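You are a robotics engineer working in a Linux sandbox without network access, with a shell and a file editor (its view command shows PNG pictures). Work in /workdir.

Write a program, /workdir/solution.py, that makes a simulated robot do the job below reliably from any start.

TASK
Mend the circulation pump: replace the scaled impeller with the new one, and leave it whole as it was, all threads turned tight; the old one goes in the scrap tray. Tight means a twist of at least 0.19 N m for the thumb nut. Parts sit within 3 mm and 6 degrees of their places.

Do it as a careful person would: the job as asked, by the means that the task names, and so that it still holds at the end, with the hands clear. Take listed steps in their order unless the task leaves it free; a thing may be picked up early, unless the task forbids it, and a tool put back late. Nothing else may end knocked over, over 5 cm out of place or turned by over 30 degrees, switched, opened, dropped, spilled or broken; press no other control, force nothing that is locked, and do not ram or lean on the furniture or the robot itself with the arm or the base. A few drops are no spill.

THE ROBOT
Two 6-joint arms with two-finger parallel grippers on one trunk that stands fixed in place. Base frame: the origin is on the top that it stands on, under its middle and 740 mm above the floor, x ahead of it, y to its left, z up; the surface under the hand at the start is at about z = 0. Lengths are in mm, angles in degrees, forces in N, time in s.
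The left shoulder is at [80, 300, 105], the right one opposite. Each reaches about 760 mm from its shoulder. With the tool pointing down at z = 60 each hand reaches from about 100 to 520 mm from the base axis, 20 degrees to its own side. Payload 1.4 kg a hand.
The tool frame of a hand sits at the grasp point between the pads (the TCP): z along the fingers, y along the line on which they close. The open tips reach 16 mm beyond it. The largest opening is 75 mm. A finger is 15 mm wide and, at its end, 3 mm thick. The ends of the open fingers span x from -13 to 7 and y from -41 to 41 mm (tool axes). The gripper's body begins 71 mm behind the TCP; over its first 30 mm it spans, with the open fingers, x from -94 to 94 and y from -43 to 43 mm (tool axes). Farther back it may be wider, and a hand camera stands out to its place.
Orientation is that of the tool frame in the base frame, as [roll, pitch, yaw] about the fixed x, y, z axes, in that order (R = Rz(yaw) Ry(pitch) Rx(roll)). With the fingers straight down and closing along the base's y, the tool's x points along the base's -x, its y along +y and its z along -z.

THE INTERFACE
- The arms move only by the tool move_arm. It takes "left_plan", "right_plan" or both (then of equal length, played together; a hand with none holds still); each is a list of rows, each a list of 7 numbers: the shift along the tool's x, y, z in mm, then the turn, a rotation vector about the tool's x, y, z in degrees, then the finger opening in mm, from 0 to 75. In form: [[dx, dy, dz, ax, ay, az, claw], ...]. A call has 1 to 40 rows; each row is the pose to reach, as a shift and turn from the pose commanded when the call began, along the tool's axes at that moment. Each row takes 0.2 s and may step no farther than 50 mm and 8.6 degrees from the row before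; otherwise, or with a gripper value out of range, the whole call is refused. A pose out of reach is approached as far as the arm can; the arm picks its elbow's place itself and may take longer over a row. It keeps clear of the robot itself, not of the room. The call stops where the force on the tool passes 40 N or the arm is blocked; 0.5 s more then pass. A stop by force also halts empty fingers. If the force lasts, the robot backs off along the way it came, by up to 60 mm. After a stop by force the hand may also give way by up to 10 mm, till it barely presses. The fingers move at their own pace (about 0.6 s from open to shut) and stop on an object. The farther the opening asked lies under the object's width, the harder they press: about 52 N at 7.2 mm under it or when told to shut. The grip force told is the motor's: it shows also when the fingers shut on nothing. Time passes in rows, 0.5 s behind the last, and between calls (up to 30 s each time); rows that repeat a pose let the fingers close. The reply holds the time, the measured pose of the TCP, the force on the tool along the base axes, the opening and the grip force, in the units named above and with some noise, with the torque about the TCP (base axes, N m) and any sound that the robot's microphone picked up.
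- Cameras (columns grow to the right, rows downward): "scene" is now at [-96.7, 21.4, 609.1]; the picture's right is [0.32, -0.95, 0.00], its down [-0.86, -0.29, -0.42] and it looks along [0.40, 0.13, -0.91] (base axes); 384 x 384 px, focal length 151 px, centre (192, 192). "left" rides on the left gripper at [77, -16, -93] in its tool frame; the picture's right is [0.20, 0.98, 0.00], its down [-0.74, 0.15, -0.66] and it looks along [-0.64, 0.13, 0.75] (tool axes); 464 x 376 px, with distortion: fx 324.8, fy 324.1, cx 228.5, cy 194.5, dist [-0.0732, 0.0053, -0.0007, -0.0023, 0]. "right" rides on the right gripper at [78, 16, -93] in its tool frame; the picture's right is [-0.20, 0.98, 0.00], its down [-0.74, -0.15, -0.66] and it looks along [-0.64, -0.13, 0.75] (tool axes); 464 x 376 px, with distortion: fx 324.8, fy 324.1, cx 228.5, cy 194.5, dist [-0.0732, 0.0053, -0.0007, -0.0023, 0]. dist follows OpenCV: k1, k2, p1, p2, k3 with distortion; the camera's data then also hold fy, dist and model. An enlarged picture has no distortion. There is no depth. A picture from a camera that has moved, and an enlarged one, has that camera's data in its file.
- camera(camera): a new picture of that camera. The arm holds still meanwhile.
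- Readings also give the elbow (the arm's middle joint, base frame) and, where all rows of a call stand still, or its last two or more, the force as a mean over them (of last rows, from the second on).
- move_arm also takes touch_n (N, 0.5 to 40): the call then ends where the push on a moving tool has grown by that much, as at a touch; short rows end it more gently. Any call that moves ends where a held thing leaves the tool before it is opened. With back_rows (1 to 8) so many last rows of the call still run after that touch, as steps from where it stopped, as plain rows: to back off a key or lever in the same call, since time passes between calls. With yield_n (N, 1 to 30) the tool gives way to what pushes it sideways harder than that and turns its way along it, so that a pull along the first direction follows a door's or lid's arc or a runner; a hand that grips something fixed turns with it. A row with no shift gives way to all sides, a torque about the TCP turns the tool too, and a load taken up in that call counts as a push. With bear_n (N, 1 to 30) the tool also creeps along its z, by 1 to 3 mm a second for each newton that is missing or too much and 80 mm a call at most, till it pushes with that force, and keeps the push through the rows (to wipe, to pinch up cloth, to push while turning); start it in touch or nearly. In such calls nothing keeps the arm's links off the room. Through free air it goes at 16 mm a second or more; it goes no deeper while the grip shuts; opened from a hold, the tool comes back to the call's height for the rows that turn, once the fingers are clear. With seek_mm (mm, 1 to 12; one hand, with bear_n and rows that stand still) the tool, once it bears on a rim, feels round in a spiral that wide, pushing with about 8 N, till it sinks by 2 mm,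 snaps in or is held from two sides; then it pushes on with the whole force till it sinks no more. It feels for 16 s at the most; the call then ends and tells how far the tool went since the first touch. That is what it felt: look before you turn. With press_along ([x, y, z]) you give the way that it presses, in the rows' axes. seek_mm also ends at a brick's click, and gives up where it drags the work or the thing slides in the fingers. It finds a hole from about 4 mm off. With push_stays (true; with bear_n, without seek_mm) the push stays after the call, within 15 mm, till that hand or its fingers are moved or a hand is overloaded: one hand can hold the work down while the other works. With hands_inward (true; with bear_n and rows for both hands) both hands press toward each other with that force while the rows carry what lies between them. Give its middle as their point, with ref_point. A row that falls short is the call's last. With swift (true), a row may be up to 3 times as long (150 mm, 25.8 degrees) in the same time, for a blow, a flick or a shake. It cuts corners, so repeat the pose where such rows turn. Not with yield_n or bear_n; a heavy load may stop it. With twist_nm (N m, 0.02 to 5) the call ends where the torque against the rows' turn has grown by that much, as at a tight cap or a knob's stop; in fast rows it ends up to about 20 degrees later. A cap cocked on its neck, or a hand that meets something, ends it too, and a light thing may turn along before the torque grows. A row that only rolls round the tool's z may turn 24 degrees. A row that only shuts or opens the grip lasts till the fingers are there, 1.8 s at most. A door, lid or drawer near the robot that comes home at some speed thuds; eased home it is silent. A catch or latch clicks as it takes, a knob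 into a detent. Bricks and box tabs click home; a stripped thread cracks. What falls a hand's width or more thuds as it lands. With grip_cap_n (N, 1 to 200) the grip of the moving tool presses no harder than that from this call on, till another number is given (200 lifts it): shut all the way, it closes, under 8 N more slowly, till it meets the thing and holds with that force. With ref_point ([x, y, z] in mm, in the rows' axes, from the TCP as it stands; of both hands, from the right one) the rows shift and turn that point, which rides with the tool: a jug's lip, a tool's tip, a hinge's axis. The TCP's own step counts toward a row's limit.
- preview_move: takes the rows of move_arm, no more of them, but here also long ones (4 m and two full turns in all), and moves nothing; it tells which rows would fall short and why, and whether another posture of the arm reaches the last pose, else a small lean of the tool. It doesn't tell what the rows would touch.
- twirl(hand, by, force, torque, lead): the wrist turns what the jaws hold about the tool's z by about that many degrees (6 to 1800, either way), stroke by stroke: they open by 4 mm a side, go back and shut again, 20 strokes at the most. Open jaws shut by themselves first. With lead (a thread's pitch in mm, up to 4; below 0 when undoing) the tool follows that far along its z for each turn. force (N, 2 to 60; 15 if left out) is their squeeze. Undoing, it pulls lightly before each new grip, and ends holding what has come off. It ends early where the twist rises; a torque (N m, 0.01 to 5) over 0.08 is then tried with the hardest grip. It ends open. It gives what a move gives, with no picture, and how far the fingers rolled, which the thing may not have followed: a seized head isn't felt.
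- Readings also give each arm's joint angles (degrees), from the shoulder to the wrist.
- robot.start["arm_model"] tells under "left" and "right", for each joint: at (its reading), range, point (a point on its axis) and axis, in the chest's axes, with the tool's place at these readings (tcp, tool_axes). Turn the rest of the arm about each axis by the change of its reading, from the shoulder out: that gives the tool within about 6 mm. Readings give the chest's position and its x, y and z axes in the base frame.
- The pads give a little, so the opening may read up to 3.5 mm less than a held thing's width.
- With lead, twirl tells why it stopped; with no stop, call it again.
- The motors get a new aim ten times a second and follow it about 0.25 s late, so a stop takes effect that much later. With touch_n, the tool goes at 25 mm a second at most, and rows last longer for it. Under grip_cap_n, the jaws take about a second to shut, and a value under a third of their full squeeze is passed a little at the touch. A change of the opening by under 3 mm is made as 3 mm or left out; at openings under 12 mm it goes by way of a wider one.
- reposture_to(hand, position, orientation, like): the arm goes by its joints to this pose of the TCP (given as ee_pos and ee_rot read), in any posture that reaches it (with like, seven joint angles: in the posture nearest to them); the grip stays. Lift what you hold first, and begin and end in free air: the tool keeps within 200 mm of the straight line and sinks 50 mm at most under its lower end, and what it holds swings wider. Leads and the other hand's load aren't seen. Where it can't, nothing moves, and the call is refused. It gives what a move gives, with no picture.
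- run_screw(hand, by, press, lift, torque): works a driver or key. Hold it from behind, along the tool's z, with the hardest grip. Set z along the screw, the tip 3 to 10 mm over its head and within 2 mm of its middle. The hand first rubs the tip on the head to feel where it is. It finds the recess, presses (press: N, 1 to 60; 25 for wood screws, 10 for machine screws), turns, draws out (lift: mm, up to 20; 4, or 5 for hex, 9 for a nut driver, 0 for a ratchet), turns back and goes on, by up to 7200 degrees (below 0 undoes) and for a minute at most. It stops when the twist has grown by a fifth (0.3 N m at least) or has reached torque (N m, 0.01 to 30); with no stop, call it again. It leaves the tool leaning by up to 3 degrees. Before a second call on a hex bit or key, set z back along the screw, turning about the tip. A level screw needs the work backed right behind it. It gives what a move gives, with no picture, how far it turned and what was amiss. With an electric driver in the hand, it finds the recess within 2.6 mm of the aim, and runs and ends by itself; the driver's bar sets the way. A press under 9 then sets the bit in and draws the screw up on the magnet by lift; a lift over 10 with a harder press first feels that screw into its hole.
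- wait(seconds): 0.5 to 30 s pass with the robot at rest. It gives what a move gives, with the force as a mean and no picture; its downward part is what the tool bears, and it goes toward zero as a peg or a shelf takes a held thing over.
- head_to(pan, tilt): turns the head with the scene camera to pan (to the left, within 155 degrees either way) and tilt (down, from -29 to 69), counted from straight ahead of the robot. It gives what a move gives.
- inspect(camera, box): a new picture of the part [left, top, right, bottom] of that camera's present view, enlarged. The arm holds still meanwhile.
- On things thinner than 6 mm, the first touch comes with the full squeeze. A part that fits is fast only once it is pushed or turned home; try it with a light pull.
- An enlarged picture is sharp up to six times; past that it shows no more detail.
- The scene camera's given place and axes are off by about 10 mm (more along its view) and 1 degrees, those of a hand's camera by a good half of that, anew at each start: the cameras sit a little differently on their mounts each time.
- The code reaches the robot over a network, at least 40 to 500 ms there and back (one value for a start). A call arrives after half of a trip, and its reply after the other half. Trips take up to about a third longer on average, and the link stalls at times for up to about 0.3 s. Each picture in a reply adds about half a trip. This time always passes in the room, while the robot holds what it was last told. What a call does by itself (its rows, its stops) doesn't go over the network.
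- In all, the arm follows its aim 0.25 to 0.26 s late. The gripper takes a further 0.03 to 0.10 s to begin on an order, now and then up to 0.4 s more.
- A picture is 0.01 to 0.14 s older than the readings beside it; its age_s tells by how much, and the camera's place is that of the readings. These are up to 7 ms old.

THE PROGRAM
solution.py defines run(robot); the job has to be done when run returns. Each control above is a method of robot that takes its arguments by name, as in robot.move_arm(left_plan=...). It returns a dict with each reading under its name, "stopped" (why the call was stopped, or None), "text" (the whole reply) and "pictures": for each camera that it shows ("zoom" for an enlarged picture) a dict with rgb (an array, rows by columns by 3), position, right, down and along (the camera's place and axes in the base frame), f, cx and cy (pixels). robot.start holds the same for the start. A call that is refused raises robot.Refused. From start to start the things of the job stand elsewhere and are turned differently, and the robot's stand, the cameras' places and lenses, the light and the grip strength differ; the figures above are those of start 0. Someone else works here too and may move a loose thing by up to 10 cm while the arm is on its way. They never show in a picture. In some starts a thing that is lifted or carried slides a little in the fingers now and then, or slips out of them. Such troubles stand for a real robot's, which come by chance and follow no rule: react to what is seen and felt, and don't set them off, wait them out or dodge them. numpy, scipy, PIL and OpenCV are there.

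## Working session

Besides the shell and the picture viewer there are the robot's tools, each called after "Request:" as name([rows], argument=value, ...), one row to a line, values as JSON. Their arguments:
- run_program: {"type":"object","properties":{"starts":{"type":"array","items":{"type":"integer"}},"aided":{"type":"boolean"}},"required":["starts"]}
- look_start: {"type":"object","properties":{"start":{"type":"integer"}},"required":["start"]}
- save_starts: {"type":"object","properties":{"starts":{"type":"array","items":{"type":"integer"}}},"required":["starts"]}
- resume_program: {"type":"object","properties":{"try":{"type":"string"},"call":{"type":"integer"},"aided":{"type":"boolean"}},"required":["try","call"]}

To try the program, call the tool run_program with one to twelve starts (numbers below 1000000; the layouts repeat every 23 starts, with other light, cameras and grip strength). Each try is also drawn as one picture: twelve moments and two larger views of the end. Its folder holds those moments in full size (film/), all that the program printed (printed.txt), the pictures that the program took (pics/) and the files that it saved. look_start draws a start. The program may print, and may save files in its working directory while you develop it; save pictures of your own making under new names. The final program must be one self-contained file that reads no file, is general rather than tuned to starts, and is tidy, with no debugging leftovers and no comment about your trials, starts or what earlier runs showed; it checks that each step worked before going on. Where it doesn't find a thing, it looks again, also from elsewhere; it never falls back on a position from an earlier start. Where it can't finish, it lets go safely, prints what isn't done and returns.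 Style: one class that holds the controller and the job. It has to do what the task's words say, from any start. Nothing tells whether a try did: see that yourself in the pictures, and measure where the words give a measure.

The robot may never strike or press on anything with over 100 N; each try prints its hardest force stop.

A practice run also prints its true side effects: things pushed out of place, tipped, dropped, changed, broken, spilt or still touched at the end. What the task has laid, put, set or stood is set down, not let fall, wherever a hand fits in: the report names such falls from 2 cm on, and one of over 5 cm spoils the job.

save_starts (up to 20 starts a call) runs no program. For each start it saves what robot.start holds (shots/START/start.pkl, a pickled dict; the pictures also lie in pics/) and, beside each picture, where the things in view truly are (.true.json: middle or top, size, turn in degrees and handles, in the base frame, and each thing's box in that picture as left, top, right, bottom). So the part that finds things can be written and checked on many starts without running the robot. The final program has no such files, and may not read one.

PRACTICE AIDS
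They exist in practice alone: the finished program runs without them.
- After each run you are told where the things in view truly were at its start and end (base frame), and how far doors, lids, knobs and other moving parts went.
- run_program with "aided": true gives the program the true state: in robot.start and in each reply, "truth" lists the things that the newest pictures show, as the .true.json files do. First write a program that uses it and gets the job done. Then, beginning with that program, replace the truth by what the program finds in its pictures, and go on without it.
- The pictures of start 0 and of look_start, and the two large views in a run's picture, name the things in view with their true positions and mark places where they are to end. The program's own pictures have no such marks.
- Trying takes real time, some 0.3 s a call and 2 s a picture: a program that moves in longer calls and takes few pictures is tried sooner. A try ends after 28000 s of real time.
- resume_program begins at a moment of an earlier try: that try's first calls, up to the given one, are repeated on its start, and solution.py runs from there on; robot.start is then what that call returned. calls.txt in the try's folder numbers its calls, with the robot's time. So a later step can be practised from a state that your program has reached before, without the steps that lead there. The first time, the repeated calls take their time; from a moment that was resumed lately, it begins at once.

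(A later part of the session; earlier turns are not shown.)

```bash
cd /workdir/dev; cat p4.py p5.py
```

```text
    # ---- what is where

    def in_pump(self, part, rise=0.0):
        """The pose of a part that stands so far over its seat."""
        return self.pump @ frame((part.x, 0, part.seat + rise))

    def where(self, part):
        if part is self.held:
            return self.tool() @ self.grasp
        return self.in_pump(part, part.rise) if part.place == "pump" else part.pose

    def assembly(self, but=None):
        """The pump's shape with the parts that are on it."""
        return BODY + [solid for part in self.parts if part.place == "pump" and part is not but
                       for solid in moved(part.shape, part.x, part.seat + part.rise)]

    def loose(self, but=None):
        """Shapes and poses of the parts that are off the pump."""
        return [(part.shape, self.where(part)) for part in self.parts
                if part.place != "pump" and part is not but and self.where(part) is not None]

    def headroom(self):
        """The height of a carried part's underside, or of the fingertips, that clears the pump."""
        return max(solid[6] for solid in self.assembly()) + 10

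    def relief(self, P, margin, but=None):
        """The height of the tallest thing within a margin of each point."""
        things = [(BODY, self.pump), (walls(SCRAP_TRAY), self.scrap_tray), (walls(PARTS_TRAY), self.parts_tray), (LEAFLET, self.leaflet)]
        things += [(part.shape, self.where(part)) for part in self.parts if part is not self.held and part is not but]
        top = np.zeros(len(P))
        for shape, pose in things:
            if pose is not None and norm(P[:, :2] - pose[:2, 3], axis=1).min() < 280:
                local = apply(inv(upright(pose, 0)), P)
                for solid in shape:
                    local[:, 2] = (solid[5] + solid[6]) / 2
                    hit = self.inside([solid], local, -margin)
                    top[hit] = np.maximum(top[hit], solid[6] + pose[2, 3])
        return top

    def floor_at(self, p):
        in_tray = any(self.inside(shape, apply(inv(pose), [p[0], p[1], shape[0][5] + 1]), 0)
                      for shape, pose in ((SCRAP_TRAY, self.scrap_tray), (PARTS_TRAY, self.parts_tray)))
        return TRAY_FLOOR * in_tray

    # ---- looking

    def fit(self, picture, shape, pose, height, spread, others=(), **search):
        """Like locate, with poses in the base frame."""
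        camera = inv(picture["pose"])
        others = [(other, camera @ its_pose) for other, its_pose in others]
        T, share, _ = self.locate(picture, shape, camera @ pose, (0, 0, height), spread, others, **search)
        return picture["pose"] @ T, share

    def see_pump(self, picture, spread=(4, 4, 3, 0.3, 0.3, 1), reach=16, but=None):
        """Updates the pump's pose, without going by the one part whose height is in doubt."""
        centre = self.pump @ up(90)
        others = self.loose() + ([(but.shape, self.where(but))] if but else [])
        T, share = self.fit(picture, self.assembly(but), upright(centre, centre[2, 3]) @ up(-90), 90, spread, others, reach=reach,
                            depths=np.arange(-spread[2], spread[2] + 1, 3), yaws=(0,) if reach < 30 else (-3, 0, 3))
        if share > 0.45:
            self.pump = T
        return share > 0.45

    def rescan_pump(self, picture, reach=130):
        """Finds the pump in a picture where it may be well off its known place."""
        before = self.pump
        shape = [solid for solid in self.assembly() if solid[6] > 70 or solid is BODY[0]]
        for _, self.pump in self.scan(picture, shape, GREY, 0, before[:3, 3], reach, yaw_of(before) + np.arange(-20, 21, 4), 3):
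            if self.see_pump(picture, (12, 12, 12, 3, 3, 3), 40):
                return True
        self.pump = before
        return False

    def see_held(self, picture):
        """Updates how the held part sits in the fingers. It is expected where it was gripped, or last slid to."""
        part, tool = self.held, self.tool()
        yaws = np.arange(-9, 10, 3) if part is self.cover else (0,)
        T, share = self.fit(picture, part.shape, tool @ self.first_grasp, part.grip, (1.5, 1.5, 1.5, 0.6, 0.6, 6),
                            reach=18, depths=(-3, 0, 3), yaws=yaws)
        for tip in (0, -12, 12, -25, 25) if share < 0.5 else ():
            pose = tool @ frame(PAD) @ turn(y=tip) @ frame(-PAD) @ self.first_grasp
            slid, its_share = self.fit(picture, part.shape, pose, part.grip, (5, 5, 5, 3, 3, 6), reach=30,
                                       depths=(-8, -4, 0, 4, 8), yaws=2 * np.array(yaws), keep=2)
            if its_share > max(share + 0.1, 0.6):
                T, share = slid, its_share
        if share > 0.45:
            self.grasp = inv(tool) @ T
            if norm(vec_of(inv(self.first_grasp) @ self.grasp)) > 3.5:
                self.first_grasp = self.grasp
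        return share > 0.45

    def see_part(self, part, picture, reach=14):
        """Updates the pose of a part that lies near its known place."""
        centre = part.pose @ up(part.height)
        expected = part.pose if slope_of(part.pose) > 3 else upright(centre, centre[2, 3]) @ up(-part.height)
        others = self.loose(part) + [(self.assembly(), self.pump)]
        search = dict(reach=reach, depths=(-3, 0, 3), yaws=(-4, 0, 4) if part is self.cover else (0,))
        T, share = self.fit(picture, part.shape, expected, part.height, (8, 8, 3, 0.6, 0.6, 3), others, **search)
        if share < 0.6:
            tipped, its_share = self.fit(picture, part.shape, expected, part.height, (8, 8, 6, 8, 8, 4), others, **search)
            T, share = (tipped, its_share) if its_share > share + 0.15 else (T, share)
        if share < 0.58 or self.tint(picture, part, T) < 0.15:
            return False
        part.pose = T
        return True

    def tint(self, picture, part, pose):
        """How well the colour at a pose suits a part."""
        P = self.visible(picture, part.shape, inv(picture["pose"]) @ pose)[0] * [0.8, 0.8, 1]
        uv, _, seen = self.on_picture(picture, inv(picture["pose"]) @ pose, P, P)
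        u, v = uv[seen].round().astype(int).T
        return self.likeness(self.chroma(picture["image"][v, u]), part.colour).sum() / max(1, len(u))

    def candidates(self, part, picture, centre, reach):
        """Likely poses of a loose part, leaving out those where something else is known to be."""
        yaw = yaw_of(part.pose)
        taken = [pose[:2, 3] for shape, pose in self.loose(part) if shape is part.shape]
        poses = []
        for score, pose in self.scan(picture, part.shape, part.colour, 2, centre, reach,
                                     yaw + (np.arange(-90, 90, 5) if part is self.cover else np.zeros(1)), 12):
            sightline = np.linspace(apply(pose, (0, 0, part.height)), picture["pose"][:3, 3], 80)
            if (score > 0.25 and all(norm(pose[:2, 3] - other) > 24 for other in taken) and
                    (self.relief(sightline, 0, part) < sightline[:, 2] + 10).all()):
                poses.append(up(self.floor_at(pose[:3, 3]) - 2) @ pose)
        return poses[:3]

    def spot(self, part, picture, reach):
        """Searches a hand picture for a loose part."""
        last = part.pose
        for part.pose in self.candidates(part, picture, last[:3, 3], reach):
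            if self.see_part(part, picture, 20):
                return True
        part.pose = last
        return False

    def glance(self, p, back=50):
        """A picture of a place, taken from over the pump's height and that far short of it."""
        z = self.headroom() + (self.held.grip if self.held else 20)
        for radius in np.r_[np.clip(self.radius(p) - back, 190, 480):189:-20]:
            T = self.hovering(radius, self.azimuth(p), z)
            if self.hand_clear(T, 75, margin=6):
                break
        if self.radius(p) < 210:
            T = self.hovering(190, self.azimuth(p) - 20, z, 105)
        self.opening = self.opening if self.held else 75
        self.travel(T, z)
        return self.snap()

    def see_scrap_tray(self):
        """Updates the scrap tray's pose. Returns the picture that shows it."""
        for _ in range(2):
            picture = self.glance(self.scrap_tray[:3, 3], 30)
            score, pose = self.scan(picture, SCRAP_TRAY, RED, 0, self.scrap_tray[:3, 3], 130, range(0, 90, 2), 1)[0]
            if score > 0.4:
                self.scrap_tray = pose
                return picture
            found = (self.scan(self.align(view), SCRAP_TRAY, RED, 0, BENCH, 480, range(0, 90, 2), 1)[0] for view in self.overviews())
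            self.scrap_tray = next((pose for score, pose in found if score > 0.5), self.scrap_tray)
        raise RuntimeError("the scrap tray is nowhere to be seen")

    def search(self, part):
        """Finds a loose part that isn't at its known place: near it, then all over the bench."""
        last = part.pose
        p = last[:3, 3]
        sideways = rot([0, 0, self.azimuth(p)])[:, 1] * 120
        near = ((self.glance(p + side * sideways, back), p, 230) for side, back in ((0, 70), (0, 170), (1, 90), (-1, 90)))
        wide = ((self.align(picture), BENCH, 480) for picture in self.overviews())
        for picture, centre, reach in chain(near, wide):
            for part.pose in self.candidates(part, picture, centre, reach):
                if self.spot(part, self.glance(part.pose[:3, 3]), 50):
                    return
            part.pose = last
        raise RuntimeError(f"the {part.name} is nowhere to be seen")

    def overviews(self):
        """Overviews with the arm to either side, and then with the head turned."""
        pan, tilt = self.robot.start["head pan, tilt"]
        for azimuth, swing in ((90, 0), (-20, 0), (90, 30), (90, -30)):
            self.travel(self.hovering(240, azimuth, 160), 160)
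            if abs(self.state["head pan, tilt"][0] - pan - swing) > 3:
                self.call("head_to", pan=pan + swing, tilt=tilt)
            yield self.overview()

    def align(self, picture):
        """Corrects the pose of an overview by the pump in it."""
        T, share = self.fit(picture, self.assembly(), self.pump, 60, (20, 20, 15, 1, 1, 1), reach=45, depths=(-20, -10, 0, 10, 20))
        return dict(picture, pose=self.pump @ inv(T) @ picture["pose"]) if share > 0.45 else picture

    def find_pump(self):
        """Finds the pump with the scene camera and confirms it with the hand's. Returns the overviews taken."""
        pictures, fitted = [], 0
        for picture in self.overviews():
            pictures.append(picture)
            if fitted < 0.75:
                mount, share, _ = self.fit_mount(self.snap(), 75)
                if share > fitted:
                    self.mount, fitted = mount, share
            for score, self.pump in self.scan(picture, PUMP_TOP, GREY, 0, BENCH, 480, range(0, 180, 4), 2):
                if score > (0.33 if len(pictures) == 1 else 0.25) and fitted > 0.5:
                    if self.rescan_pump(self.glance(self.pump[:3, 3], 30), 70):
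                        return pictures
        raise RuntimeError("the pump is nowhere to be seen")

    def fit_offsets(self, sightings):
        """Adds the present view of the pump to the sightings, and fits the joints' offsets and the pump's pose to them."""
        sightings.append((self.joints(), self.reading(), inv(self.pump) @ self.tool()))

        def misses(x):
            pump = frame((x[6], x[7], 0)) @ turn(z=x[8])
            views = [vec_of(inv(self.corrected(q, read, x[:6])) @ pump @ seen) for q, read, seen in sightings]
            return np.r_[x[:6] / [1, 0.7, 1, 3, 3, 3], (views / np.repeat([0.8, 0.25], 3)).ravel()]

        x = least_squares(misses, np.r_[self.offsets, self.pump[:2, 3], yaw_of(self.pump)], loss="soft_l1", f_scale=3).x
        self.offsets, self.pump = x[:6], frame((x[6], x[7], 0)) @ turn(z=x[8])
        self.doubt = max(0, 3 - len(sightings))

    def calibrate(self):
        """Looks at the pump from several postures to learn how far the joints truly are from their readings."""
        sightings = []
        self.fit_offsets(sightings)
        for back, spin in ((30, 0), (0, 55), (0, 105), (70, 30), (0, -55), (0, -105), (-20, 0)):
            p = self.pump[:3, 3]
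            self.travel(self.hovering(max(self.radius(p) - back, 190), self.azimuth(p), 155, spin), 155)
            picture = self.snap()
            if self.see_pump(picture, (8, 8, 6, 2, 2, 2), 35) or self.rescan_pump(picture, 50):
                self.fit_offsets(sightings)
        if len(sightings) < 4:
            raise RuntimeError("the hand camera doesn't make out the pump")

    def survey(self):
        """Finds the pump, both trays, the leaflet and the new impeller."""
        pictures = self.find_pump()
        self.calibrate()
        things = ((SCRAP_TRAY, RED, range(0, 90, 2)), (PARTS_TRAY, YELLOW, range(0, 180, 2)), (LEAFLET_LINES, PAPER, range(-180, 0, 2)))
        best = [(0, None)] * len(things)
        for picture in map(self.align, chain(pictures, self.overviews())):
            for k, (shape, colour, yaws) in enumerate(things):
                found = self.scan(picture, shape, colour, 0, BENCH, 480, yaws)
                if shape is LEAFLET_LINES:
                    found = [(score, pose) for score, pose in found if apply(inv(pose), self.pump[:3, 3])[1] < -120]
                best[k] = max([best[k], *found], key=lambda pair: pair[0])
            if best[0][0] > 0.5 and best[1][0] > 0.3:
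                break
        else:
            raise RuntimeError("a tray is nowhere to be seen")
        self.scrap_tray, self.parts_tray, self.leaflet = (pose if score > 0.28 else None for score, pose in best)
        self.new.pose = self.parts_tray @ up(TRAY_FLOOR)
        on_tray = [pose for pose in self.candidates(self.new, picture, self.parts_tray[:3, 3], 190) if pose[2, 3] > 1]
        self.new.pose = (on_tray + [self.new.pose])[0]
        if not self.spot(self.new, self.glance(self.new.pose[:3, 3]), 60):
            self.search(self.new)

    # ---- planning

    def hand_clear(self, T, opening, but=None, margin=3.0):
        """Whether the hand at a pose is free of everything but that part."""
        back = np.interp(HAND_LEVELS, [-50, -40, -21, 15], [-94, -60, -37, -7])
        thick = np.interp(HAND_LEVELS, [-50, -26, 16], [22, 13, 3])
        fingers = apply(T, [(x, side * (opening / 2 + y), z) for z, far, t in zip(HAND_LEVELS, back, thick)
                            for x in np.r_[far:6:8, 6] for y in (0, t / 2, t) for side in (-1, 1)])
        body = apply(T, [(x, y, -71) for x in np.linspace(-94, 94, 11) for y in np.linspace(-43, 43, 5)])
        return ((fingers[:, 2] > self.relief(fingers, 1 + margin, but)).all() and
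                (body[:, 2] > self.relief(body, 5 + 3 * margin, but) + 2 * margin).all())

    def hand_fits(self, T, part, margin=3.0):
        return self.reachable(T, margin) and self.hand_clear(T, part.gape, part, margin)

    def grip_pose(self, part, pose, spin, tilt):
        """The tool's pose for gripping a part at a pose, square to its axis."""
        centre = pose @ up(part.grip)
        return centre @ inv(upright(centre, centre[2, 3])) @ self.hand_pose(centre[:3, 3], spin, tilt)

    def blindness(self, part, spin):
        """A cost for having the pump's body behind the camera's view while the hand is at a stud."""
        p = self.in_pump(part)[:3, 3]
        return 2 * max(0, (p - self.pump[:3, 3]) @ rot([0, 0, self.azimuth(p) + spin])[:, 0])

    def seat_yaw(self, part, grasp):
        """The yaw at which a part that is held so can go into the pump, or None."""
        p = self.in_pump(part)[:3, 3]
        lean = slope_of(self.raised(self.hand_pose(p), self.headroom() + part.grip) @ DOWN)
        if slope_of(inv(grasp) @ DOWN) > lean + 14:
            return None
        straight = self.azimuth(p) - yaw_of(self.in_pump(part) @ inv(grasp))
        spins = sorted(SPINS[:11], key=lambda spin: abs(spin) + self.blindness(part, spin))
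        for yaw in [0] if part.keeps_yaw else straight + np.array(spins):
            low, high = (self.in_pump(part, rise) @ turn(z=yaw) @ inv(grasp) for rise in (0, self.headroom() - part.seat))
            if self.reachable(high, 2) and self.hand_fits(low, part, 2):
                return yaw
        return None

    def grips(self, part, pose):
        """Poses of the tool for gripping a part, the handiest first. A fallen one is gripped ready to be turned up."""
        if slope_of(pose) < 45:
            across = yaw_of(pose) + 90 - self.azimuth(pose[:3, 3])
            options = sorted((abs(wrap(spin - across, 180) if part is self.cover else spin) + 4 * abs(tilt) + 0.1 * abs(spin), spin, tilt)
                             for spin in SPINS for tilt in (0, 6, 12, 18, 24, 30, 36, -8, -16))
            return [self.grip_pose(part, pose, spin, tilt) for _, spin, tilt in options]
        p = apply(up(2) @ pose, (0, 0, part.grip))
        heading = np.degrees(np.arctan2(pose[1, 2], pose[0, 2])) - self.azimuth(p)
        ways = [(heading, LEANS[0]), (heading + 180, LEANS[1])][:1 if part.shape is IMPELLER else 2]
        if slope_of(pose) > 150:
            ways = [(spin, LEANS[1]) for spin in SPINS]
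        return [self.hand_pose(p, spin, share * tilt) for share in (1, 0.8, 0.6, 0.3, 0) for spin, tilt in ways]

    def plan_hold(self, part, goal):
        """The tool's pose in the frame of a part for taking it to a goal, or at least for lifting it."""
        pose = self.where(part)
        lift = up(self.headroom() - pose[2, 3] if part.place == "pump" else 30)
        grips = [T for T in self.grips(part, pose)
                 if self.reachable(lift @ T) and all(norm(vec_of(inv(U) @ T)) > 25 for U in self.blocked)]
        for margin, direct in product((4, 1), (goal == "pump", False)):
            for T in grips:
                if (self.hand_fits(T, part, margin) and (not direct or self.seat_yaw(part, inv(T) @ pose) is not None) and
                        self.spares_body(T)):
                    return inv(pose) @ T
        raise RuntimeError(f"the {part.name} is out of the hand's reach")

    def put(self, part, grasp, p, spin, lean):
        """The pose of a held part that touches the floor at p, with the hand at that spin and the part at that lean."""
        pose = frame(p) @ turn(z=self.azimuth(p) + spin) @ turn(y=-lean) @ turn(z=-yaw_of(inv(grasp)))
        return up(self.floor_at(p) - span(part.shape, pose)[0]) @ pose

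    def plan_parking(self, part, grasp, avoid):
        """A pose on a free place of the bench or the parts tray, away from the points to avoid, as upright as can be."""
        corners = apply(self.parts_tray, [(x, y, 0) for x in (-125, 125) for y in (-155, 155)])
        corners = sorted(corners, key=lambda p: -norm(p - self.scrap_tray[:3, 3]))[:2] + [min(corners, key=self.radius)]
        known = [self.base + (0, 90), (0, 0), *(p[:2] for p in corners),
                 *(pose[:2, 3] for pose in (self.pump, self.scrap_tray, self.parts_tray))]
        if self.leaflet is not None:
            known += [apply(self.leaflet, (x, -130, 0))[:2] for x in (-200, 200)]
        bench = cv2.convexHull(np.array(known, np.float32))
        rim = self.outline(part.shape, np.array([1.0, 0, 1e3]), 12)[0]
        footprint = np.vstack([rim, rim * 0.5]) * [1, 1, 0]
        places = [self.polar(r, a) for r in range(210, 450, 15) for a in range(-90, 110, 4)]
        places = [p for p in places if norm(p - self.scrap_tray[:3, 3]) > 100]
        places.sort(key=lambda p: norm(p - self.pump[:3, 3]) + 0.8 * abs(self.radius(p) - 300))
        tilt = np.degrees(np.arctan2(-grasp[0, 2], -grasp[2, 2]))
        lean = np.clip(tilt, *LEANS) - tilt
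        for margin, room in ((32, 110), (25, 85), (20, 50), (10, 0)):
            free = (self.relief(np.array(places), margin + 12) == 0) & (self.relief(np.array(places), room) < 55)
            for p in np.array(places)[free]:
                if any(norm(p[:2] - q[:2]) < part.width / 2 + 35 for q in avoid):
                    continue
                for spin in (0, 30, -30, 60, -60, 90, -90):
                    pose = self.put(part, grasp, p, spin, lean)
                    under, T = apply(pose, footprint), pose @ inv(grasp)
                    if (all(cv2.pointPolygonTest(bench, tuple(map(float, q[:2])), False) > 0 for q in under) and
                            min(norm(under, axis=1).min() + 20, norm(under[:, :2] - self.base, axis=1).min()) > 150 and
                            not self.relief(under, margin).any() and self.hand_fits(T, part, 4) and self.reachable(up(32) @ T) and
                            self.spares_body(T)):
                        return pose
        raise RuntimeError(f"there is no room to put the {part.name} down")

    def plan_scrapping(self, part):
        """A pose in the scrap tray for the held part, as central and as upright as the reach allows."""
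        spots = [apply(self.scrap_tray, (x, y, 0)) for x in (-26, 0, 26) for y in (-26, 0, 26)]
        for lean, p in product(range(0, 130, 4), (spots[4], min(spots, key=self.radius))):
            pose = self.put(part, self.grasp, p, 0, lean)
            T = pose @ inv(self.grasp)
            if self.hand_fits(T, part) and self.reachable(up(32) @ T) and self.spares_body(T):
                return pose
        raise RuntimeError("the scrap tray is out of the hand's reach")

    def plan_strokes(self, nut):
        """The tilt and the range of spin for turning a nut."""
        best = (0, 0, 0, 0)
        for tilt in (0, 6, 12, 18, 24, -8, -16):
            first = None
            for spin in range(-115, 116, 5):
                low, high = (self.grip_pose(nut, self.in_pump(nut, rise), spin, tilt) for rise in (0, THREAD + 2))
                if self.reachable(high, 2) and self.hand_fits(low, nut, 2):
                    first = spin if first is None else first
                    best = max(best, (spin - first - 2 * abs(tilt), tilt, first, spin))
                else:
                    first = None
            if best[0] > 190:
                break
        if best[3] - best[2] < 50:
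            raise RuntimeError("a thumb nut is out of the hand's reach")
        return best[1:]
```

```bash
cd /workdir/dev; cat p6.py p7.py
```

```text
    # ---- handling

    def holding(self):
        part = self.held
        return (part.squeeze + part.width) / 2 < self.state["left_gripper_width"] < part.width + 4

    def carry(self, T):
        """Goes to a pose over the top of the pump."""
        return self.travel(T, self.headroom() + (self.held.grip if self.held else 8))

    def slide_to(self, T, force, way=-1, home=False):
        """Moves the held part straight down or up to a pose, harder while it sticks. With home, it ends against a stop.

        Returns the way that is left.
        """
        left, push = way * (T[2, 3] - self.tool()[2, 3]), 0
        for _ in range(40):
            before = left
            ahead = max(left - (9 if way > 0 else 5), -3 if home else -1.5)
            stopped = self.follow([self.loaded(up(-way * ahead) @ T, -way * push)])
            left = way * (T[2, 3] - self.tool()[2, 3])
            if stopped or left < (-6 if home else 1) or not self.holding():
                break
            if before - left > 10:
                push = 0
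            elif before - left < 1:
                force = min(force, push + 12) if left < 2 else force
                if push >= force:
                    break
                push += 4
        if push:
            self.follow([up(-way * left) @ T])
        return left

    def sight(self, part):
        """Looks at a part that isn't in the hand."""
        picture = self.snap()
        if part.place == "pump":
            return self.see_pump(picture) or self.rescan_pump(picture)
        return self.see_part(part, picture) or self.spot(part, picture, 130)

    def reach_for(self, part, hold):
        """Brings the open fingers round a part. Gives up where it isn't as planned."""
        self.opening = part.gape
        planned = self.where(part)
        top = span(part.shape, planned)[1]
        if self.carry(self.raised(planned @ hold, top + 22)):
            self.blocked.append(planned @ hold)
            return False
        for rise, within in ((top + 10 - apply(planned @ hold, PAD)[2], 15), (0, 6)):
            if not self.sight(part):
                self.withdraw()
                self.search(part)
                return False
            change, planned = vec_of(inv(planned) @ self.where(part)), self.where(part)
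            if norm(change[:3]) > within or norm(change[3:]) > 8:
                return False
            if rise:
                self.settle(up(rise) @ planned @ hold, 2.5, 20)
            if self.settle(planned @ hold) or norm(vec_of(inv(self.tool()) @ planned @ hold)[:3]) > 4:
                self.blocked.append(planned @ hold)
                return False
        return True

    def withdraw(self, rise=30):
        T = self.tool()
        T = self.raised(T, apply(T, PAD)[2] + rise)
        self.go(T, 12)
        self.trim(T, 2)

    def let_go(self, place):
        part, pose, self.held = self.held, self.where(self.held), None
        part.place, part.pose, part.rise = place, pose, (inv(self.pump) @ pose)[2, 3] - part.seat
        self.follow([part.gape])
        self.withdraw(part.height - part.grip + 22)

    def take(self, part, goal):
        """Grips a part and lifts it clear."""
        hold = self.plan_hold(part, goal)
        if not self.reach_for(part, hold):
            return
        self.follow([part.squeeze])
        pose, place = self.where(part), part.place
        grasp = inv(self.tool()) @ pose
        self.grasp = self.first_grasp = frame((0, -apply(grasp, (0, 0, part.grip))[1], 0)) @ grasp
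        self.held, part.place = part, "hand"
        if not self.holding():
            return self.let_go(place)
        if place == "pump":
            self.slide_to(up(part.entry + 4 - pose[2, 3]) @ pose @ hold, part.force, 1)
            if self.holding() and self.where(part)[2, 3] < part.entry - 1.5:
                self.let_go(place)
                return self.gauge(part)
        self.go(up(self.headroom() - pose[2, 3] if place == "pump" else 30) @ pose @ hold, 12)
        self.watch()

    def watch(self, pump=False):
        """Looks at the held part, and at the pump if asked. Tells whether all is in order."""
        picture = self.snap()
        if not self.holding():
            self.lose()
            return False
        seen = self.see_held(picture)
        return seen and (not pump or self.see_pump(picture) or self.rescan_pump(picture))

    def lose(self):
        """Finds the part that has left the fingers."""
        part = self.held
        if norm((inv(self.in_pump(part)) @ self.where(part))[:2, 3]) < 20:
            self.let_go("pump")
            return self.gauge(part)
        self.let_go("bench")
        part.pose = upright(part.pose, 0)
        self.search(part)

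    def set_down(self, part, plan, place):
        """Sets the held part down at the pose that plan() gives."""
        pose = plan()
        stopped, before = self.carry(up(30) @ pose @ inv(self.grasp)), self.grasp
        self.watch()
        if stopped or self.held is None:
            return self.booked.append(pose[:3, 3]) if self.held else None
        if norm(vec_of(inv(before) @ self.grasp)[3:]) > 4:
            pose = plan()
        T = pose @ inv(self.grasp)
        self.settle(up(7) @ T, 1.5)
        if self.slide_to(T, 4, home=True) > 9:
            self.booked.append(pose[:3, 3])
            return self.withdraw()
        self.let_go(place)
        part.pose = upright(part.pose, span(part.shape, part.pose)[0])
        self.see_part(part, self.snap(), 20)

    def park(self, part):
        self.set_down(part, lambda: self.plan_parking(part, self.grasp, self.booked), "bench")

    def scrap(self, part):
        self.see_scrap_tray()
        if self.watch() or self.held:
            self.set_down(part, lambda: self.plan_scrapping(part), "scrap")

    def gauge(self, part, expected=None):
        """Finds how high a part sits on its guide, or else where it has gone. Tells whether it sits as expected."""
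        picture = self.snap()
        self.see_pump(picture, but=part)
        others = self.loose() + [(self.assembly(part), self.pump)]
        fits = [self.fit(picture, part.shape, self.in_pump(part, rise), part.height, (0.7, 0.7, 3, 0.7, 0.7, 1), others)
                for rise in np.arange(0, part.entry - part.seat + 3, 3)]
        T, share = max(fits, key=lambda fit: fit[1])
        if share < 0.45:
            part.pose, part.place = self.where(part), "bench"
            if not self.see_part(part, picture, 30):
                self.search(part)
            return False
        part.rise = max(0.0, (inv(self.pump) @ T)[2, 3] - part.seat)
        if expected is not None and abs(part.rise - expected) < part.blur:
            part.rise = expected
        return part.rise == expected

    def feel_guide(self, part, aim):
        """Rests the held part beside its hole on the guide's tip. The height felt gives its distance from the camera."""
        entry = part.entry - part.seat
        self.settle(aim(entry + 6, 0, 5), 1.2)
        error = self.slide_to(aim(entry, 0, 5), 4, home=True)
        pose = self.where(part)
        ray = apply(pose, (0, 0, part.height)) - (self.tool() @ inv(self.mount))[:3, 3]
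        self.grasp = inv(self.tool()) @ frame(ray / ray[2] * -np.clip(error, -4, 4)) @ pose

    def insert(self, part):
        """Lowers the held part onto its guide and pushes it home."""
        yaw = self.seat_yaw(part, self.grasp)
        if yaw is None:
            return self.park(part)
        entry, clear = part.entry - part.seat, self.headroom() - part.seat
        guides = [(-STUD, 0, 0), (STUD, 0, 0)] if part is self.cover else [(0, 0, 0)]
        small = part.width < 30

        def aim(rise, along=0, across=0):
            T = self.in_pump(part, rise) @ turn(z=yaw) @ inv(self.grasp)
            return frame(rot([0, 0, yaw_of(T)]) @ (along, across, 0)) @ T

        stopped = self.carry(aim(clear))
        for look in range(7):
            if not self.watch(pump=True) or stopped:
                return
            miss = apply(inv(self.in_pump(part) @ turn(z=yaw)) @ self.where(part), guides) - guides
            if look > 1 and (small or norm(miss[:, :2], axis=1).max() < 0.3 + 0.12 * look):
                break
            if not self.hand_fits(aim(part.thread), part, 1):
                return self.withdraw()
            self.settle(aim(entry + (5 if look else 18 if part is self.ring else 10)), 0.4)
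        if small:
            self.feel_guide(part, aim)
        free = min(entry - part.thread, 7)
        for shift in SEEK:
            if small or any(shift):
                self.go(up(4) @ self.tool())
                self.settle(aim(entry + 3, *shift), 0.4)
            if self.slide_to(aim(entry - free, *shift), 4) < 0.5 * free + 0.5 or not self.holding():
                break
        else:
            return self.go(aim(clear), 12)
        if self.holding() and self.slide_to(aim(part.thread, *shift), part.force, home=True) > 4 and self.holding():
            self.slide_to(aim(entry + 4, *shift), part.force, 1)
            return
        self.let_go("pump")
        self.gauge(part, part.thread)

    def bring(self, part, goal):
        """Takes a part to the "bench", the "scrap" tray or the "pump", whatever happens on the way."""
        self.blocked = []
        for _ in range(20):
            if part.place == goal and (goal != "pump" or part.rise <= part.thread):
                return
            if self.held is part:
                dict(pump=self.insert, scrap=self.scrap, bench=self.park)[goal](part)
            else:
                self.take(part, goal)
        raise RuntimeError(f"the {part.name} didn't get to the {goal}")

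    # ---- threads

    def sweep(self, nut, tilt, start, end, rise=0.0):
        """Poses that turn the hand about a nut's axis, rising with its thread."""
        count = max(1, int(np.ceil(abs(end - start) / 23)))
        return [self.grip_pose(nut, self.in_pump(nut, np.clip(nut.rise + rise * k, 0, THREAD)), start + (end - start) * k, tilt)
                for k in np.arange(1, count + 1) / count]

    def straddle(self, nut):
        """Brings the open fingers round a nut on its stud. Returns the tilt and the spins for its strokes."""
        for _ in range(4):
            tilt, low, high = self.plan_strokes(nut)
            middle = min(range(low + 50, high + 1, 5), key=lambda spin: abs(spin) + self.blindness(nut, spin))
            if self.reach_for(nut, inv(self.where(nut)) @ self.grip_pose(nut, self.where(nut), middle, tilt)):
                return tilt, low, middle, high
        raise RuntimeError("the fingers didn't get round a thumb nut")

    def stroke(self, nut, tilt, start, middle, end, squeeze, **options):
        """One turn of the wrist with the nut in the fingers, from and back to the middle spin. Returns its angle."""
        self.follow([*self.sweep(nut, tilt, middle, start), squeeze], swift=True)
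        self.follow(self.sweep(nut, tilt, start, end, PITCH * (end - start) / 360), swift=True, **options)
        end = wrap(yaw_of(self.tool()) - self.azimuth(self.where(nut)[:3, 3]))
        angle = max(0, abs(end - start) - 8)
        nut.rise = np.clip(nut.rise + np.sign(end - start) * PITCH * angle / 360, 0, THREAD)
        self.follow([nut.gape, *self.sweep(nut, tilt, end, middle)], swift=True)
        self.see_pump(self.snap(), (2, 2, 1, 0.2, 0.2, 0.5), 8)
        return angle

    def unscrew(self, nut, squeeze):
        """Turns a nut off its thread, so that it rests on the stud's tip."""
        tilt, low, middle, high = self.straddle(nut)
        for _ in range(int(np.ceil((THREAD - min(nut.rise, 4) + 0.5) / PITCH * 360 / (high - low - 8)))):
            self.stroke(nut, tilt, low, middle, high, squeeze)
        self.withdraw()
        self.gauge(nut, THREAD)

    def tighten(self, nut, tilt, middle, squeeze):
        """Turns a nut on in small steps. It is tight if the twist is there early and the fingers then slip on it."""
        self.follow([squeeze])
        twists = []
        for spin in range(middle, middle - 48, -6):
            self.follow(self.sweep(nut, tilt, spin, spin - 6), hold=2)
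            twists.append(self.state["left_moment"][2])
        self.follow([nut.gape, *self.sweep(nut, tilt, middle - 48, middle)], swift=True)
        return max(twists[:5]) >= TIGHT

    def screw(self, nut, grip):
        """Runs a nut down its thread with a grip that slips before the thread can suffer. Tells whether it came tight."""
        tilt, low, middle, high = self.straddle(nut)
        self.follow([nut.squeeze])
        squeeze = nut.width - np.clip((nut.width - nut.squeeze) * grip / max(1, self.state["left_gripper_force"]), 2.5, 8)
        self.follow([nut.gape])
        tight = False
        for _ in range(int((nut.rise + 1) / PITCH * 360 / (high - low - 8)) + 3):
            resisted = self.stroke(nut, tilt, high, middle, low, squeeze, twist_nm=0.22) < high - low - 20
            tight = (resisted or nut.rise == 0) and self.tighten(nut, tilt, middle, squeeze)
            if tight:
                break
        self.withdraw()
        return tight

    # ---- the job

    def book_cover(self):
        """Keeps the nuts off the place that the cover will need."""
        pose = self.plan_parking(self.cover, inv(self.plan_hold(self.cover, "bench")), [])
        self.booked = list(apply(pose, self.outline(COVER, np.array([1.0, 0, 1e3]), 12)[0]))

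    def remove(self, nut):
        self.book_cover()
        for attempt in range(4):
            self.unscrew(nut, nut.squeeze - 1.5 * attempt)
            for _ in range(2):
                if nut.place == "pump" and nut.rise >= THREAD:
                    self.take(nut, "bench")
            if nut.place != "pump":
                self.bring(nut, "bench")
                self.booked = []
                return
        raise RuntimeError("a thumb nut doesn't come off")

    def fasten(self, nut):
        """Screws a nut on. It is down on the cover if it comes tight after its thread's full count of turns."""
        for attempt in range(4):
            self.bring(nut, "pump")
            tight = self.screw(nut, NUT_GRIP + 4 * attempt)
            counted, down = nut.rise, self.gauge(nut, 0.0)
            if tight and down and counted < 1.5 + attempt:
                return
            if nut.place == "pump" and (tight or not down):
                nut.rise = min(nut.rise, counted)
                self.remove(nut)
        raise RuntimeError("a thumb nut doesn't come tight")

    def check_scrap(self):
        """Makes sure that the old impeller lies in the scrap tray."""
        for _ in range(3):
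            self.bring(self.old, "scrap")
            picture = self.see_scrap_tray()
            if not (self.see_part(self.old, picture) or self.spot(self.old, picture, 130)):
                self.search(self.old)
            if np.abs((inv(self.scrap_tray) @ self.old.pose)[:2, 3]).max() < 52:
                return
            self.old.place = "bench"
        raise RuntimeError("the old impeller doesn't stay in the scrap tray")

    def steps(self):
        yield "finding the things", self.survey
        for nut in self.nuts:
            yield "taking off a thumb nut", partial(self.remove, nut)
        for part in (self.cover, self.ring):
            yield f"taking off the {part.name}", partial(self.bring, part, "bench")
        yield "scrapping the old impeller", self.check_scrap
        for part in (self.new, self.ring, self.cover):
            yield f"fitting the {part.name}", partial(self.bring, part, "pump")
        for nut in self.nuts:
            yield "tightening a thumb nut", partial(self.fasten, nut)
        yield "checking the scrap tray", self.check_scrap

    def empty_hand(self):
        for _ in range(3):
            if self.held is not None:
                self.park(self.held)

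    def stand_clear(self):
        self.withdraw()
        self.travel(self.hovering(240, 60, 160), 160)

    def work(self):
        """Runs the job's steps until one fails, then puts down what is held and takes the hand out of the way."""
        steps = list(self.steps())
        for series in (steps, [("putting down what is held", self.empty_hand)], [("standing clear", self.stand_clear)]):
            for k, (_, step) in enumerate(series):
                try:
                    step()
                except (RuntimeError, self.robot.Refused) as trouble:
                    print(f"Stopped: {trouble}. Not done: {', '.join(name for name, _ in series[k:])}.")
                    break
```

```bash
cd /workdir/dev; cat dbg.py e11.py build.py sv.py ck.py ed.py; cat an.py tr.sh
```

```text
import pickle, base64, zlib, time
np.set_printoptions(suppress=True, precision=2, linewidth=170)
_out = open('dbg.txt', 'w', buffering=1) if __import__('os').getcwd() != '/workdir/dev' else None
def say(*a): print(*a, file=_out)
class Dbg(Job):
    def __init__(self, robot):
        self.log, self.marks, self.ncalls, self.truth, self.depth, self.fits = [], {}, 0, {}, 0, []
        self.note(robot.start, "start")
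        super().__init__(robot)
    def note(self, r, tag):
        k = 0
        for t in r.get("truth", ()):
            n = t["name"]
            if n == "thumb nut": n = "nut%d" % k; k += 1
            self.truth[n] = t
        r = {k: v for k, v in r.items() if k != "text"}; r["n"] = self.ncalls
        if "pictures" in r and tag != "start": r["pictures"] = {c: dict(p, rgb=cv2.imencode(".jpg", p["rgb"], [1, 97, cv2.IMWRITE_JPEG_SAMPLING_FACTOR, cv2.IMWRITE_JPEG_SAMPLING_FACTOR_444])[1]) for c, p in r["pictures"].items()}
        self.log.append((tag, r))
    def call(self, name, **a):
        r = super().call(name, **a); self.ncalls += 1
        self.note(r, (name, {k: (v[-1] if k.endswith("plan") else v) for k, v in a.items()}))
        odd = [k[:150] + ('' if v is True or v is None else ' ' + str(v)[:100]) for k, v in r.items() if not k.startswith(("left_", "right_", "chest", "head", "left joints", "right joints", "stopped")) and k not in ("t", "text", "pictures", "truth", "arm_model")]
        if name not in ('preview_move', 'camera', 'inspect') and (r.get("stopped") or odd): say("   !", self.ncalls, r.get("t"), str(r.get("stopped"))[:150], odd)
        return r
    def snap(self):
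        p = super().snap()
        self.log[-1][1]["dev"] = dict(tag=self.ncalls, tool=self.tool(), mount=self.mount.copy(), pump=getattr(self, "pump", None), width=self.state["left_gripper_width"], grasp=getattr(self, "grasp", None))
        return p
    def overview(self):
        p = super().overview()
        for _, r in self.log[-16:]:
            if "zoom" in r.get("pictures", {}): r["pictures"] = {}
        self.log.append(("overview", dict(n=self.ncalls, pictures=dict(overview=dict({k: p[k] for k in ("pose", "f", "cx", "cy")}, rgb=cv2.imencode(".jpg", p["rgb"], [1, 97])[1])), truth=list(self.truth.values()))))
        return p
    def tname(self, part):
        if part.shape is NUT:
            c = [k for k in ("nut0", "nut1") if k in self.truth]
            P = self.where(part)
            return P is not None and min(c, key=lambda k: norm(np.array(self.truth[k]["centre"]) - apply(P, (0, 0, 8)))) if c else None
        return dict(cover="pump cover").get(part.name) or {"old impeller": "scaled impeller"}.get(part.name, part.name)
    def err(self, part):
        t = self.truth.get(self.tname(part))
        if not t or self.pump is None or self.where(part) is None: return ""
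        P = self.where(part)
        return "| true %s tilt %s yaw %s err %s" % (t["centre"], t["tilt"], t["yaw"], (apply(P, (0, 0, part.height / 2)) - t["centre"]).round(1)) + (" rise %.1f" % part.rise if part.place == "pump" else "")
    def pose_text(self):
        T = self.tool(); p = apply(T, PAD)
        return "r%.0f az%.0f z%.1f s%.0f t%.0f w%.1f F%s" % (self.radius(p), self.azimuth(p), p[2], wrap(yaw_of(T) - self.azimuth(p)), slope_of(T @ DOWN), self.state["left_gripper_width"], self.state["left_force"])
    def fit(self, picture, shape, pose, height, spread, others=(), **k):
        T, share = super().fit(picture, shape, pose, height, spread, others, **k)
        name = {id(NUT): "nut", id(RING): "ring", id(COVER): "cover", id(IMPELLER): "imp"}.get(id(shape), "pump%d" % len(shape))
        self.fits.append((self.ncalls, shape, inv(picture["pose"]) @ T, share))
        say("   " * self.depth + " fit", self.ncalls, name, "%.2f" % share, vec_of(inv(pose @ up(height)) @ T @ up(height)).round(1))
        return T, share
    def scan(self, *a, **k):
        f = super().scan(*a, **k)
        say("   " * self.depth + " scan", [(round(s, 2), P[:2, 3].round().tolist(), round(yaw_of(P))) for s, P in f[:4]])
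        return f
    def tighten(self, *a):
        n = len(self.log); r = super().tighten(*a)
        say("   twists", [(x["left_moment"][2], x["left_gripper_force"]) for _, x in self.log[n:-1]])
        return r
    def fit_offsets(self, s):
        super().fit_offsets(s); say("   offsets", self.offsets, self.pump[:2, 3])
    def spares_body(self, T):
        r = super().spares_body(T)
        if not r: say("   body in the way", T[:3, 3])
        return r
    def steps(self):
        for k, (name, step) in enumerate(super().steps()):
            def f(k=k, step=step):
                self.stage = k; self.checkpoint("s%d" % k); step()
            if k >= getattr(self, "stage", 0): yield name, f
    def checkpoint(self, name):
        state = {k: v for k, v in self.__dict__.items() if k not in ("robot", "log", "marks", "fits")}
        state["state"] = {k: v for k, v in self.state.items() if k not in ("pictures", "arm_model")}
        self.marks[name] = pickle.dumps(state)
        say("== checkpoint", name, self.ncalls, self.state["t"])
    @classmethod
    def resume(cls, robot, blob):
        self = cls.__new__(cls)
        self.__dict__.update(pickle.loads(zlib.decompress(base64.b64decode(blob))))
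        self.robot, self.log, self.marks, self.fits, self.depth = robot, [], {}, [], 0
        for p in self.parts: p.shape = next(s for s in (NUT, RING, COVER, IMPELLER) if s[0][4] == p.shape[0][4]); p.blur = 2.0 if p.shape is RING else 3.5
        return self
    def save(self):
        pickle.dump(self.log, open("log.pkl", "wb")); pickle.dump(self.marks, open("marks.pkl", "wb")); pickle.dump(self.fits, open("fits.pkl", "wb"))
def _trace(name):
    inner = getattr(Dbg, name)
    def f(self, *a, **k):
        part = next((x for x in a if isinstance(x, SimpleNamespace)), self.held)
        args = " ".join(x.name + "/" + x.place if isinstance(x, SimpleNamespace) else str(x) for x in a if isinstance(x, (SimpleNamespace, str, int, float)))
        if name not in BRIEF: say("   " * self.depth + ">", name, args, "call", self.ncalls, "t", self.state["t"])
        self.depth += 1
        try: r = inner(self, *a, **k)
        finally: self.depth -= 1
        say("   " * self.depth + "<", name, args if name in BRIEF else "", r if isinstance(r, (bool, np.bool_, str, tuple)) else "%.2f" % r if isinstance(r, float) else "", self.pose_text(), self.err(part) if part else "")
        return r
    setattr(Dbg, name, f)
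BRIEF = "slide_to watch sight gauge see_scrap_tray stroke let_go glance plan_strokes".split()
for _n in BRIEF + "find_pump calibrate survey search take lose set_down feel_guide insert unscrew screw tighten straddle upright_part".split():
    if hasattr(Job, _n): _trace(_n)
def run(robot):
    j=Dbg.resume(robot,BLOB) if BLOB else Dbg(robot)
    try: j.work()
    except Exception:
        import traceback; say(traceback.format_exc()); print('CRASH',traceback.format_exc()[-300:])
    finally: j.save()
import sys,glob,pickle,base64,zlib
src=''.join(open(f'/workdir/dev/{n}.py').read()+'\n' for n in sys.argv[1].split('+'))
blob=None
if len(sys.argv)>2:
    d=glob.glob(f'/workdir/runs/{sys.argv[2]}*')[0];m=pickle.load(open(d+'/marks.pkl','rb'))[sys.argv[3]]
    print(d.split('/')[-1],'call',pickle.loads(m)['ncalls']);blob=base64.b64encode(zlib.compress(m)).decode()
open('/workdir/solution.py','w').write(src+f'\nBLOB={blob!r}\n')
import sys;sys.path.insert(0,'..')
import glob
exec(compile(''.join(open(f).read() for f in sorted(glob.glob('p[0-9].py'))),'all.py','exec'))
open('all.py','w').write(''.join(open(f).read() for f in sorted(glob.glob('p[0-9].py'))))
from lg import *
np.set_printoptions(suppress=True,precision=2,linewidth=170)
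def folder(i): return [d.split('/')[-1] for d in sorted(glob.glob(f'/workdir/runs/01[45]_start{i}'))][0]
def job(i):
    class R: start=pickle.load(open(f'/workdir/shots/{i%23 if i>39 else i}/start.pkl','rb'))
    return Job(R)
def loadrun(name):
    L=pickle.load(open(f'/workdir/runs/{name}/log.pkl','rb')); out=[]; last=None
    for tag,r in L:
        if 'left_ee_pos' in r: last=r
        for c,p in r.get('pictures',{}).items():
            if p['rgb'].ndim<3: p['rgb']=cv2.imdecode(p['rgb'],1)
            out.append(dict(n=r.get('n'),tag=tag,cam=c,pic=p,rd=last,truth=r.get('truth'),dev=r.get('dev')))
    return L,out
def hand(j,p):
    d=p['dev']; j.mount=d['mount']; j.state=dict(p['rd'],left_gripper_width=d['width'])
    j.call=lambda *a,**k: dict(pictures=dict(left=p['pic'])); j.tool=lambda: d['tool']
    pic=Job.snap(j); del j.call, j.tool
    return pic
def tdict(t): 
    o={}
    for x in t:
        n=x['name']
        if n=='thumb nut': n='nut1' if 'nut0' in o else 'nut0'
        o[n]=x
    return o
from sv import *
def ck(run,name):
    st=pickle.loads(pickle.load(open(f'/workdir/runs/{run}/marks.pkl','rb'))[name]); j=job(int(run.split('start')[1])%23); j.__dict__.update(st)
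    for p in j.parts: p.shape=next(s for s in (NUT,RING,COVER,IMPELLER) if s[0][4]==p.shape[0][4]); p.blur=3.5
    return j
def desc(j,T): return 'r%3.0f az%.0f s%4.0f t%2.0f'%(j.radius(apply(T,PAD)),j.azimuth(apply(T,PAD)),wrap(yaw_of(T)-j.azimuth(apply(T,PAD))),slope_of(T@DOWN))
import re
def sub(f,a,b,n=1):
    s=open(f).read(); assert s.count(a)>=1,(f,a[:60]); assert n==0 or s.count(a)==n,(f,s.count(a),a[:60]); open(f,'w').write(s.replace(a,b))
def method(f,name,new):
    s=open(f).read(); m=re.search(r'(    @staticmethod\n)?    def %s\(.*?(?=^    def |^    @static|^    # ----|^def |\Z)'%name,s,re.S|re.M); assert m,(f,name)
    open(f,'w').write(s[:m.start()]+(new.strip('\n')+'\n\n' if new else '')+s[m.end():])
# an.py run : one line per start with the sequence of events
import sys,glob,re
for d in sorted(glob.glob(f'/workdir/runs/{sys.argv[1]}_*'),key=lambda d:int(d.split('start')[1])):
    out=''; t0=0; ns=0; nw=0
    for l in open(d+'/dbg.txt'):
        s=l.strip(); w=s.split()
        if not w: continue
        if w[0]=='==': out+=' %s@%s'%(w[2],w[3])
        elif w[0]=='>' and w[1] in('take','insert','set_down','search','lose','straddle','rescue','right'): 
            out+=' '+dict(take='T',insert='I',set_down='D',search='SEARCH',lose='LOSE',straddle='',rescue='RESCUE',right='RIGHT')[w[1]]
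        elif w[0]=='<' and w[1]=='stroke': ns+=1
        elif w[0]=='<' and w[1] in('unscrew','screw'): out+=' x%d'%ns; ns=0
        elif w[0]=='<' and w[1]=='tighten': out+=' (%s)'%w[2]
        elif w[0]=='<' and w[1]=='glance': out+='g'
        elif w[0]=='<' and w[1]=='watch' and w[2]=='False': out+=' w!'
        elif w[0]=='<' and w[1]=='sight' and 'False' in s: out+=' s!'
        elif w[0]=='!': out+=' !%s[%s]'%(w[1],' '.join(w[3:])[:40])
        elif 'Traceback' in s: out+=' CRASH'
    print(d.split('/')[-1],re.sub(' +',' ',out),open(d+'/printed.txt').read()[:200].strip())
#!/bin/bash
# tr.sh run from to : compact trace between checkpoints
awk -v a="checkpoint s$2 " -v b="checkpoint s$3 " 'index($0,a){p=1} index($0,b){p=0} p' /workdir/runs/$1/dbg.txt | sed -E 's/thumb nut/nut/; s/guide ring/ring/; s/ impeller//; s/([0-9]\.[0-9]{2})[0-9]+/\1/g; s/\.0([],  ])/\1/g; s/ +/ /g; s/\| true//; s/tilt /t/; s/yaw /y/; s/, /,/g'
```

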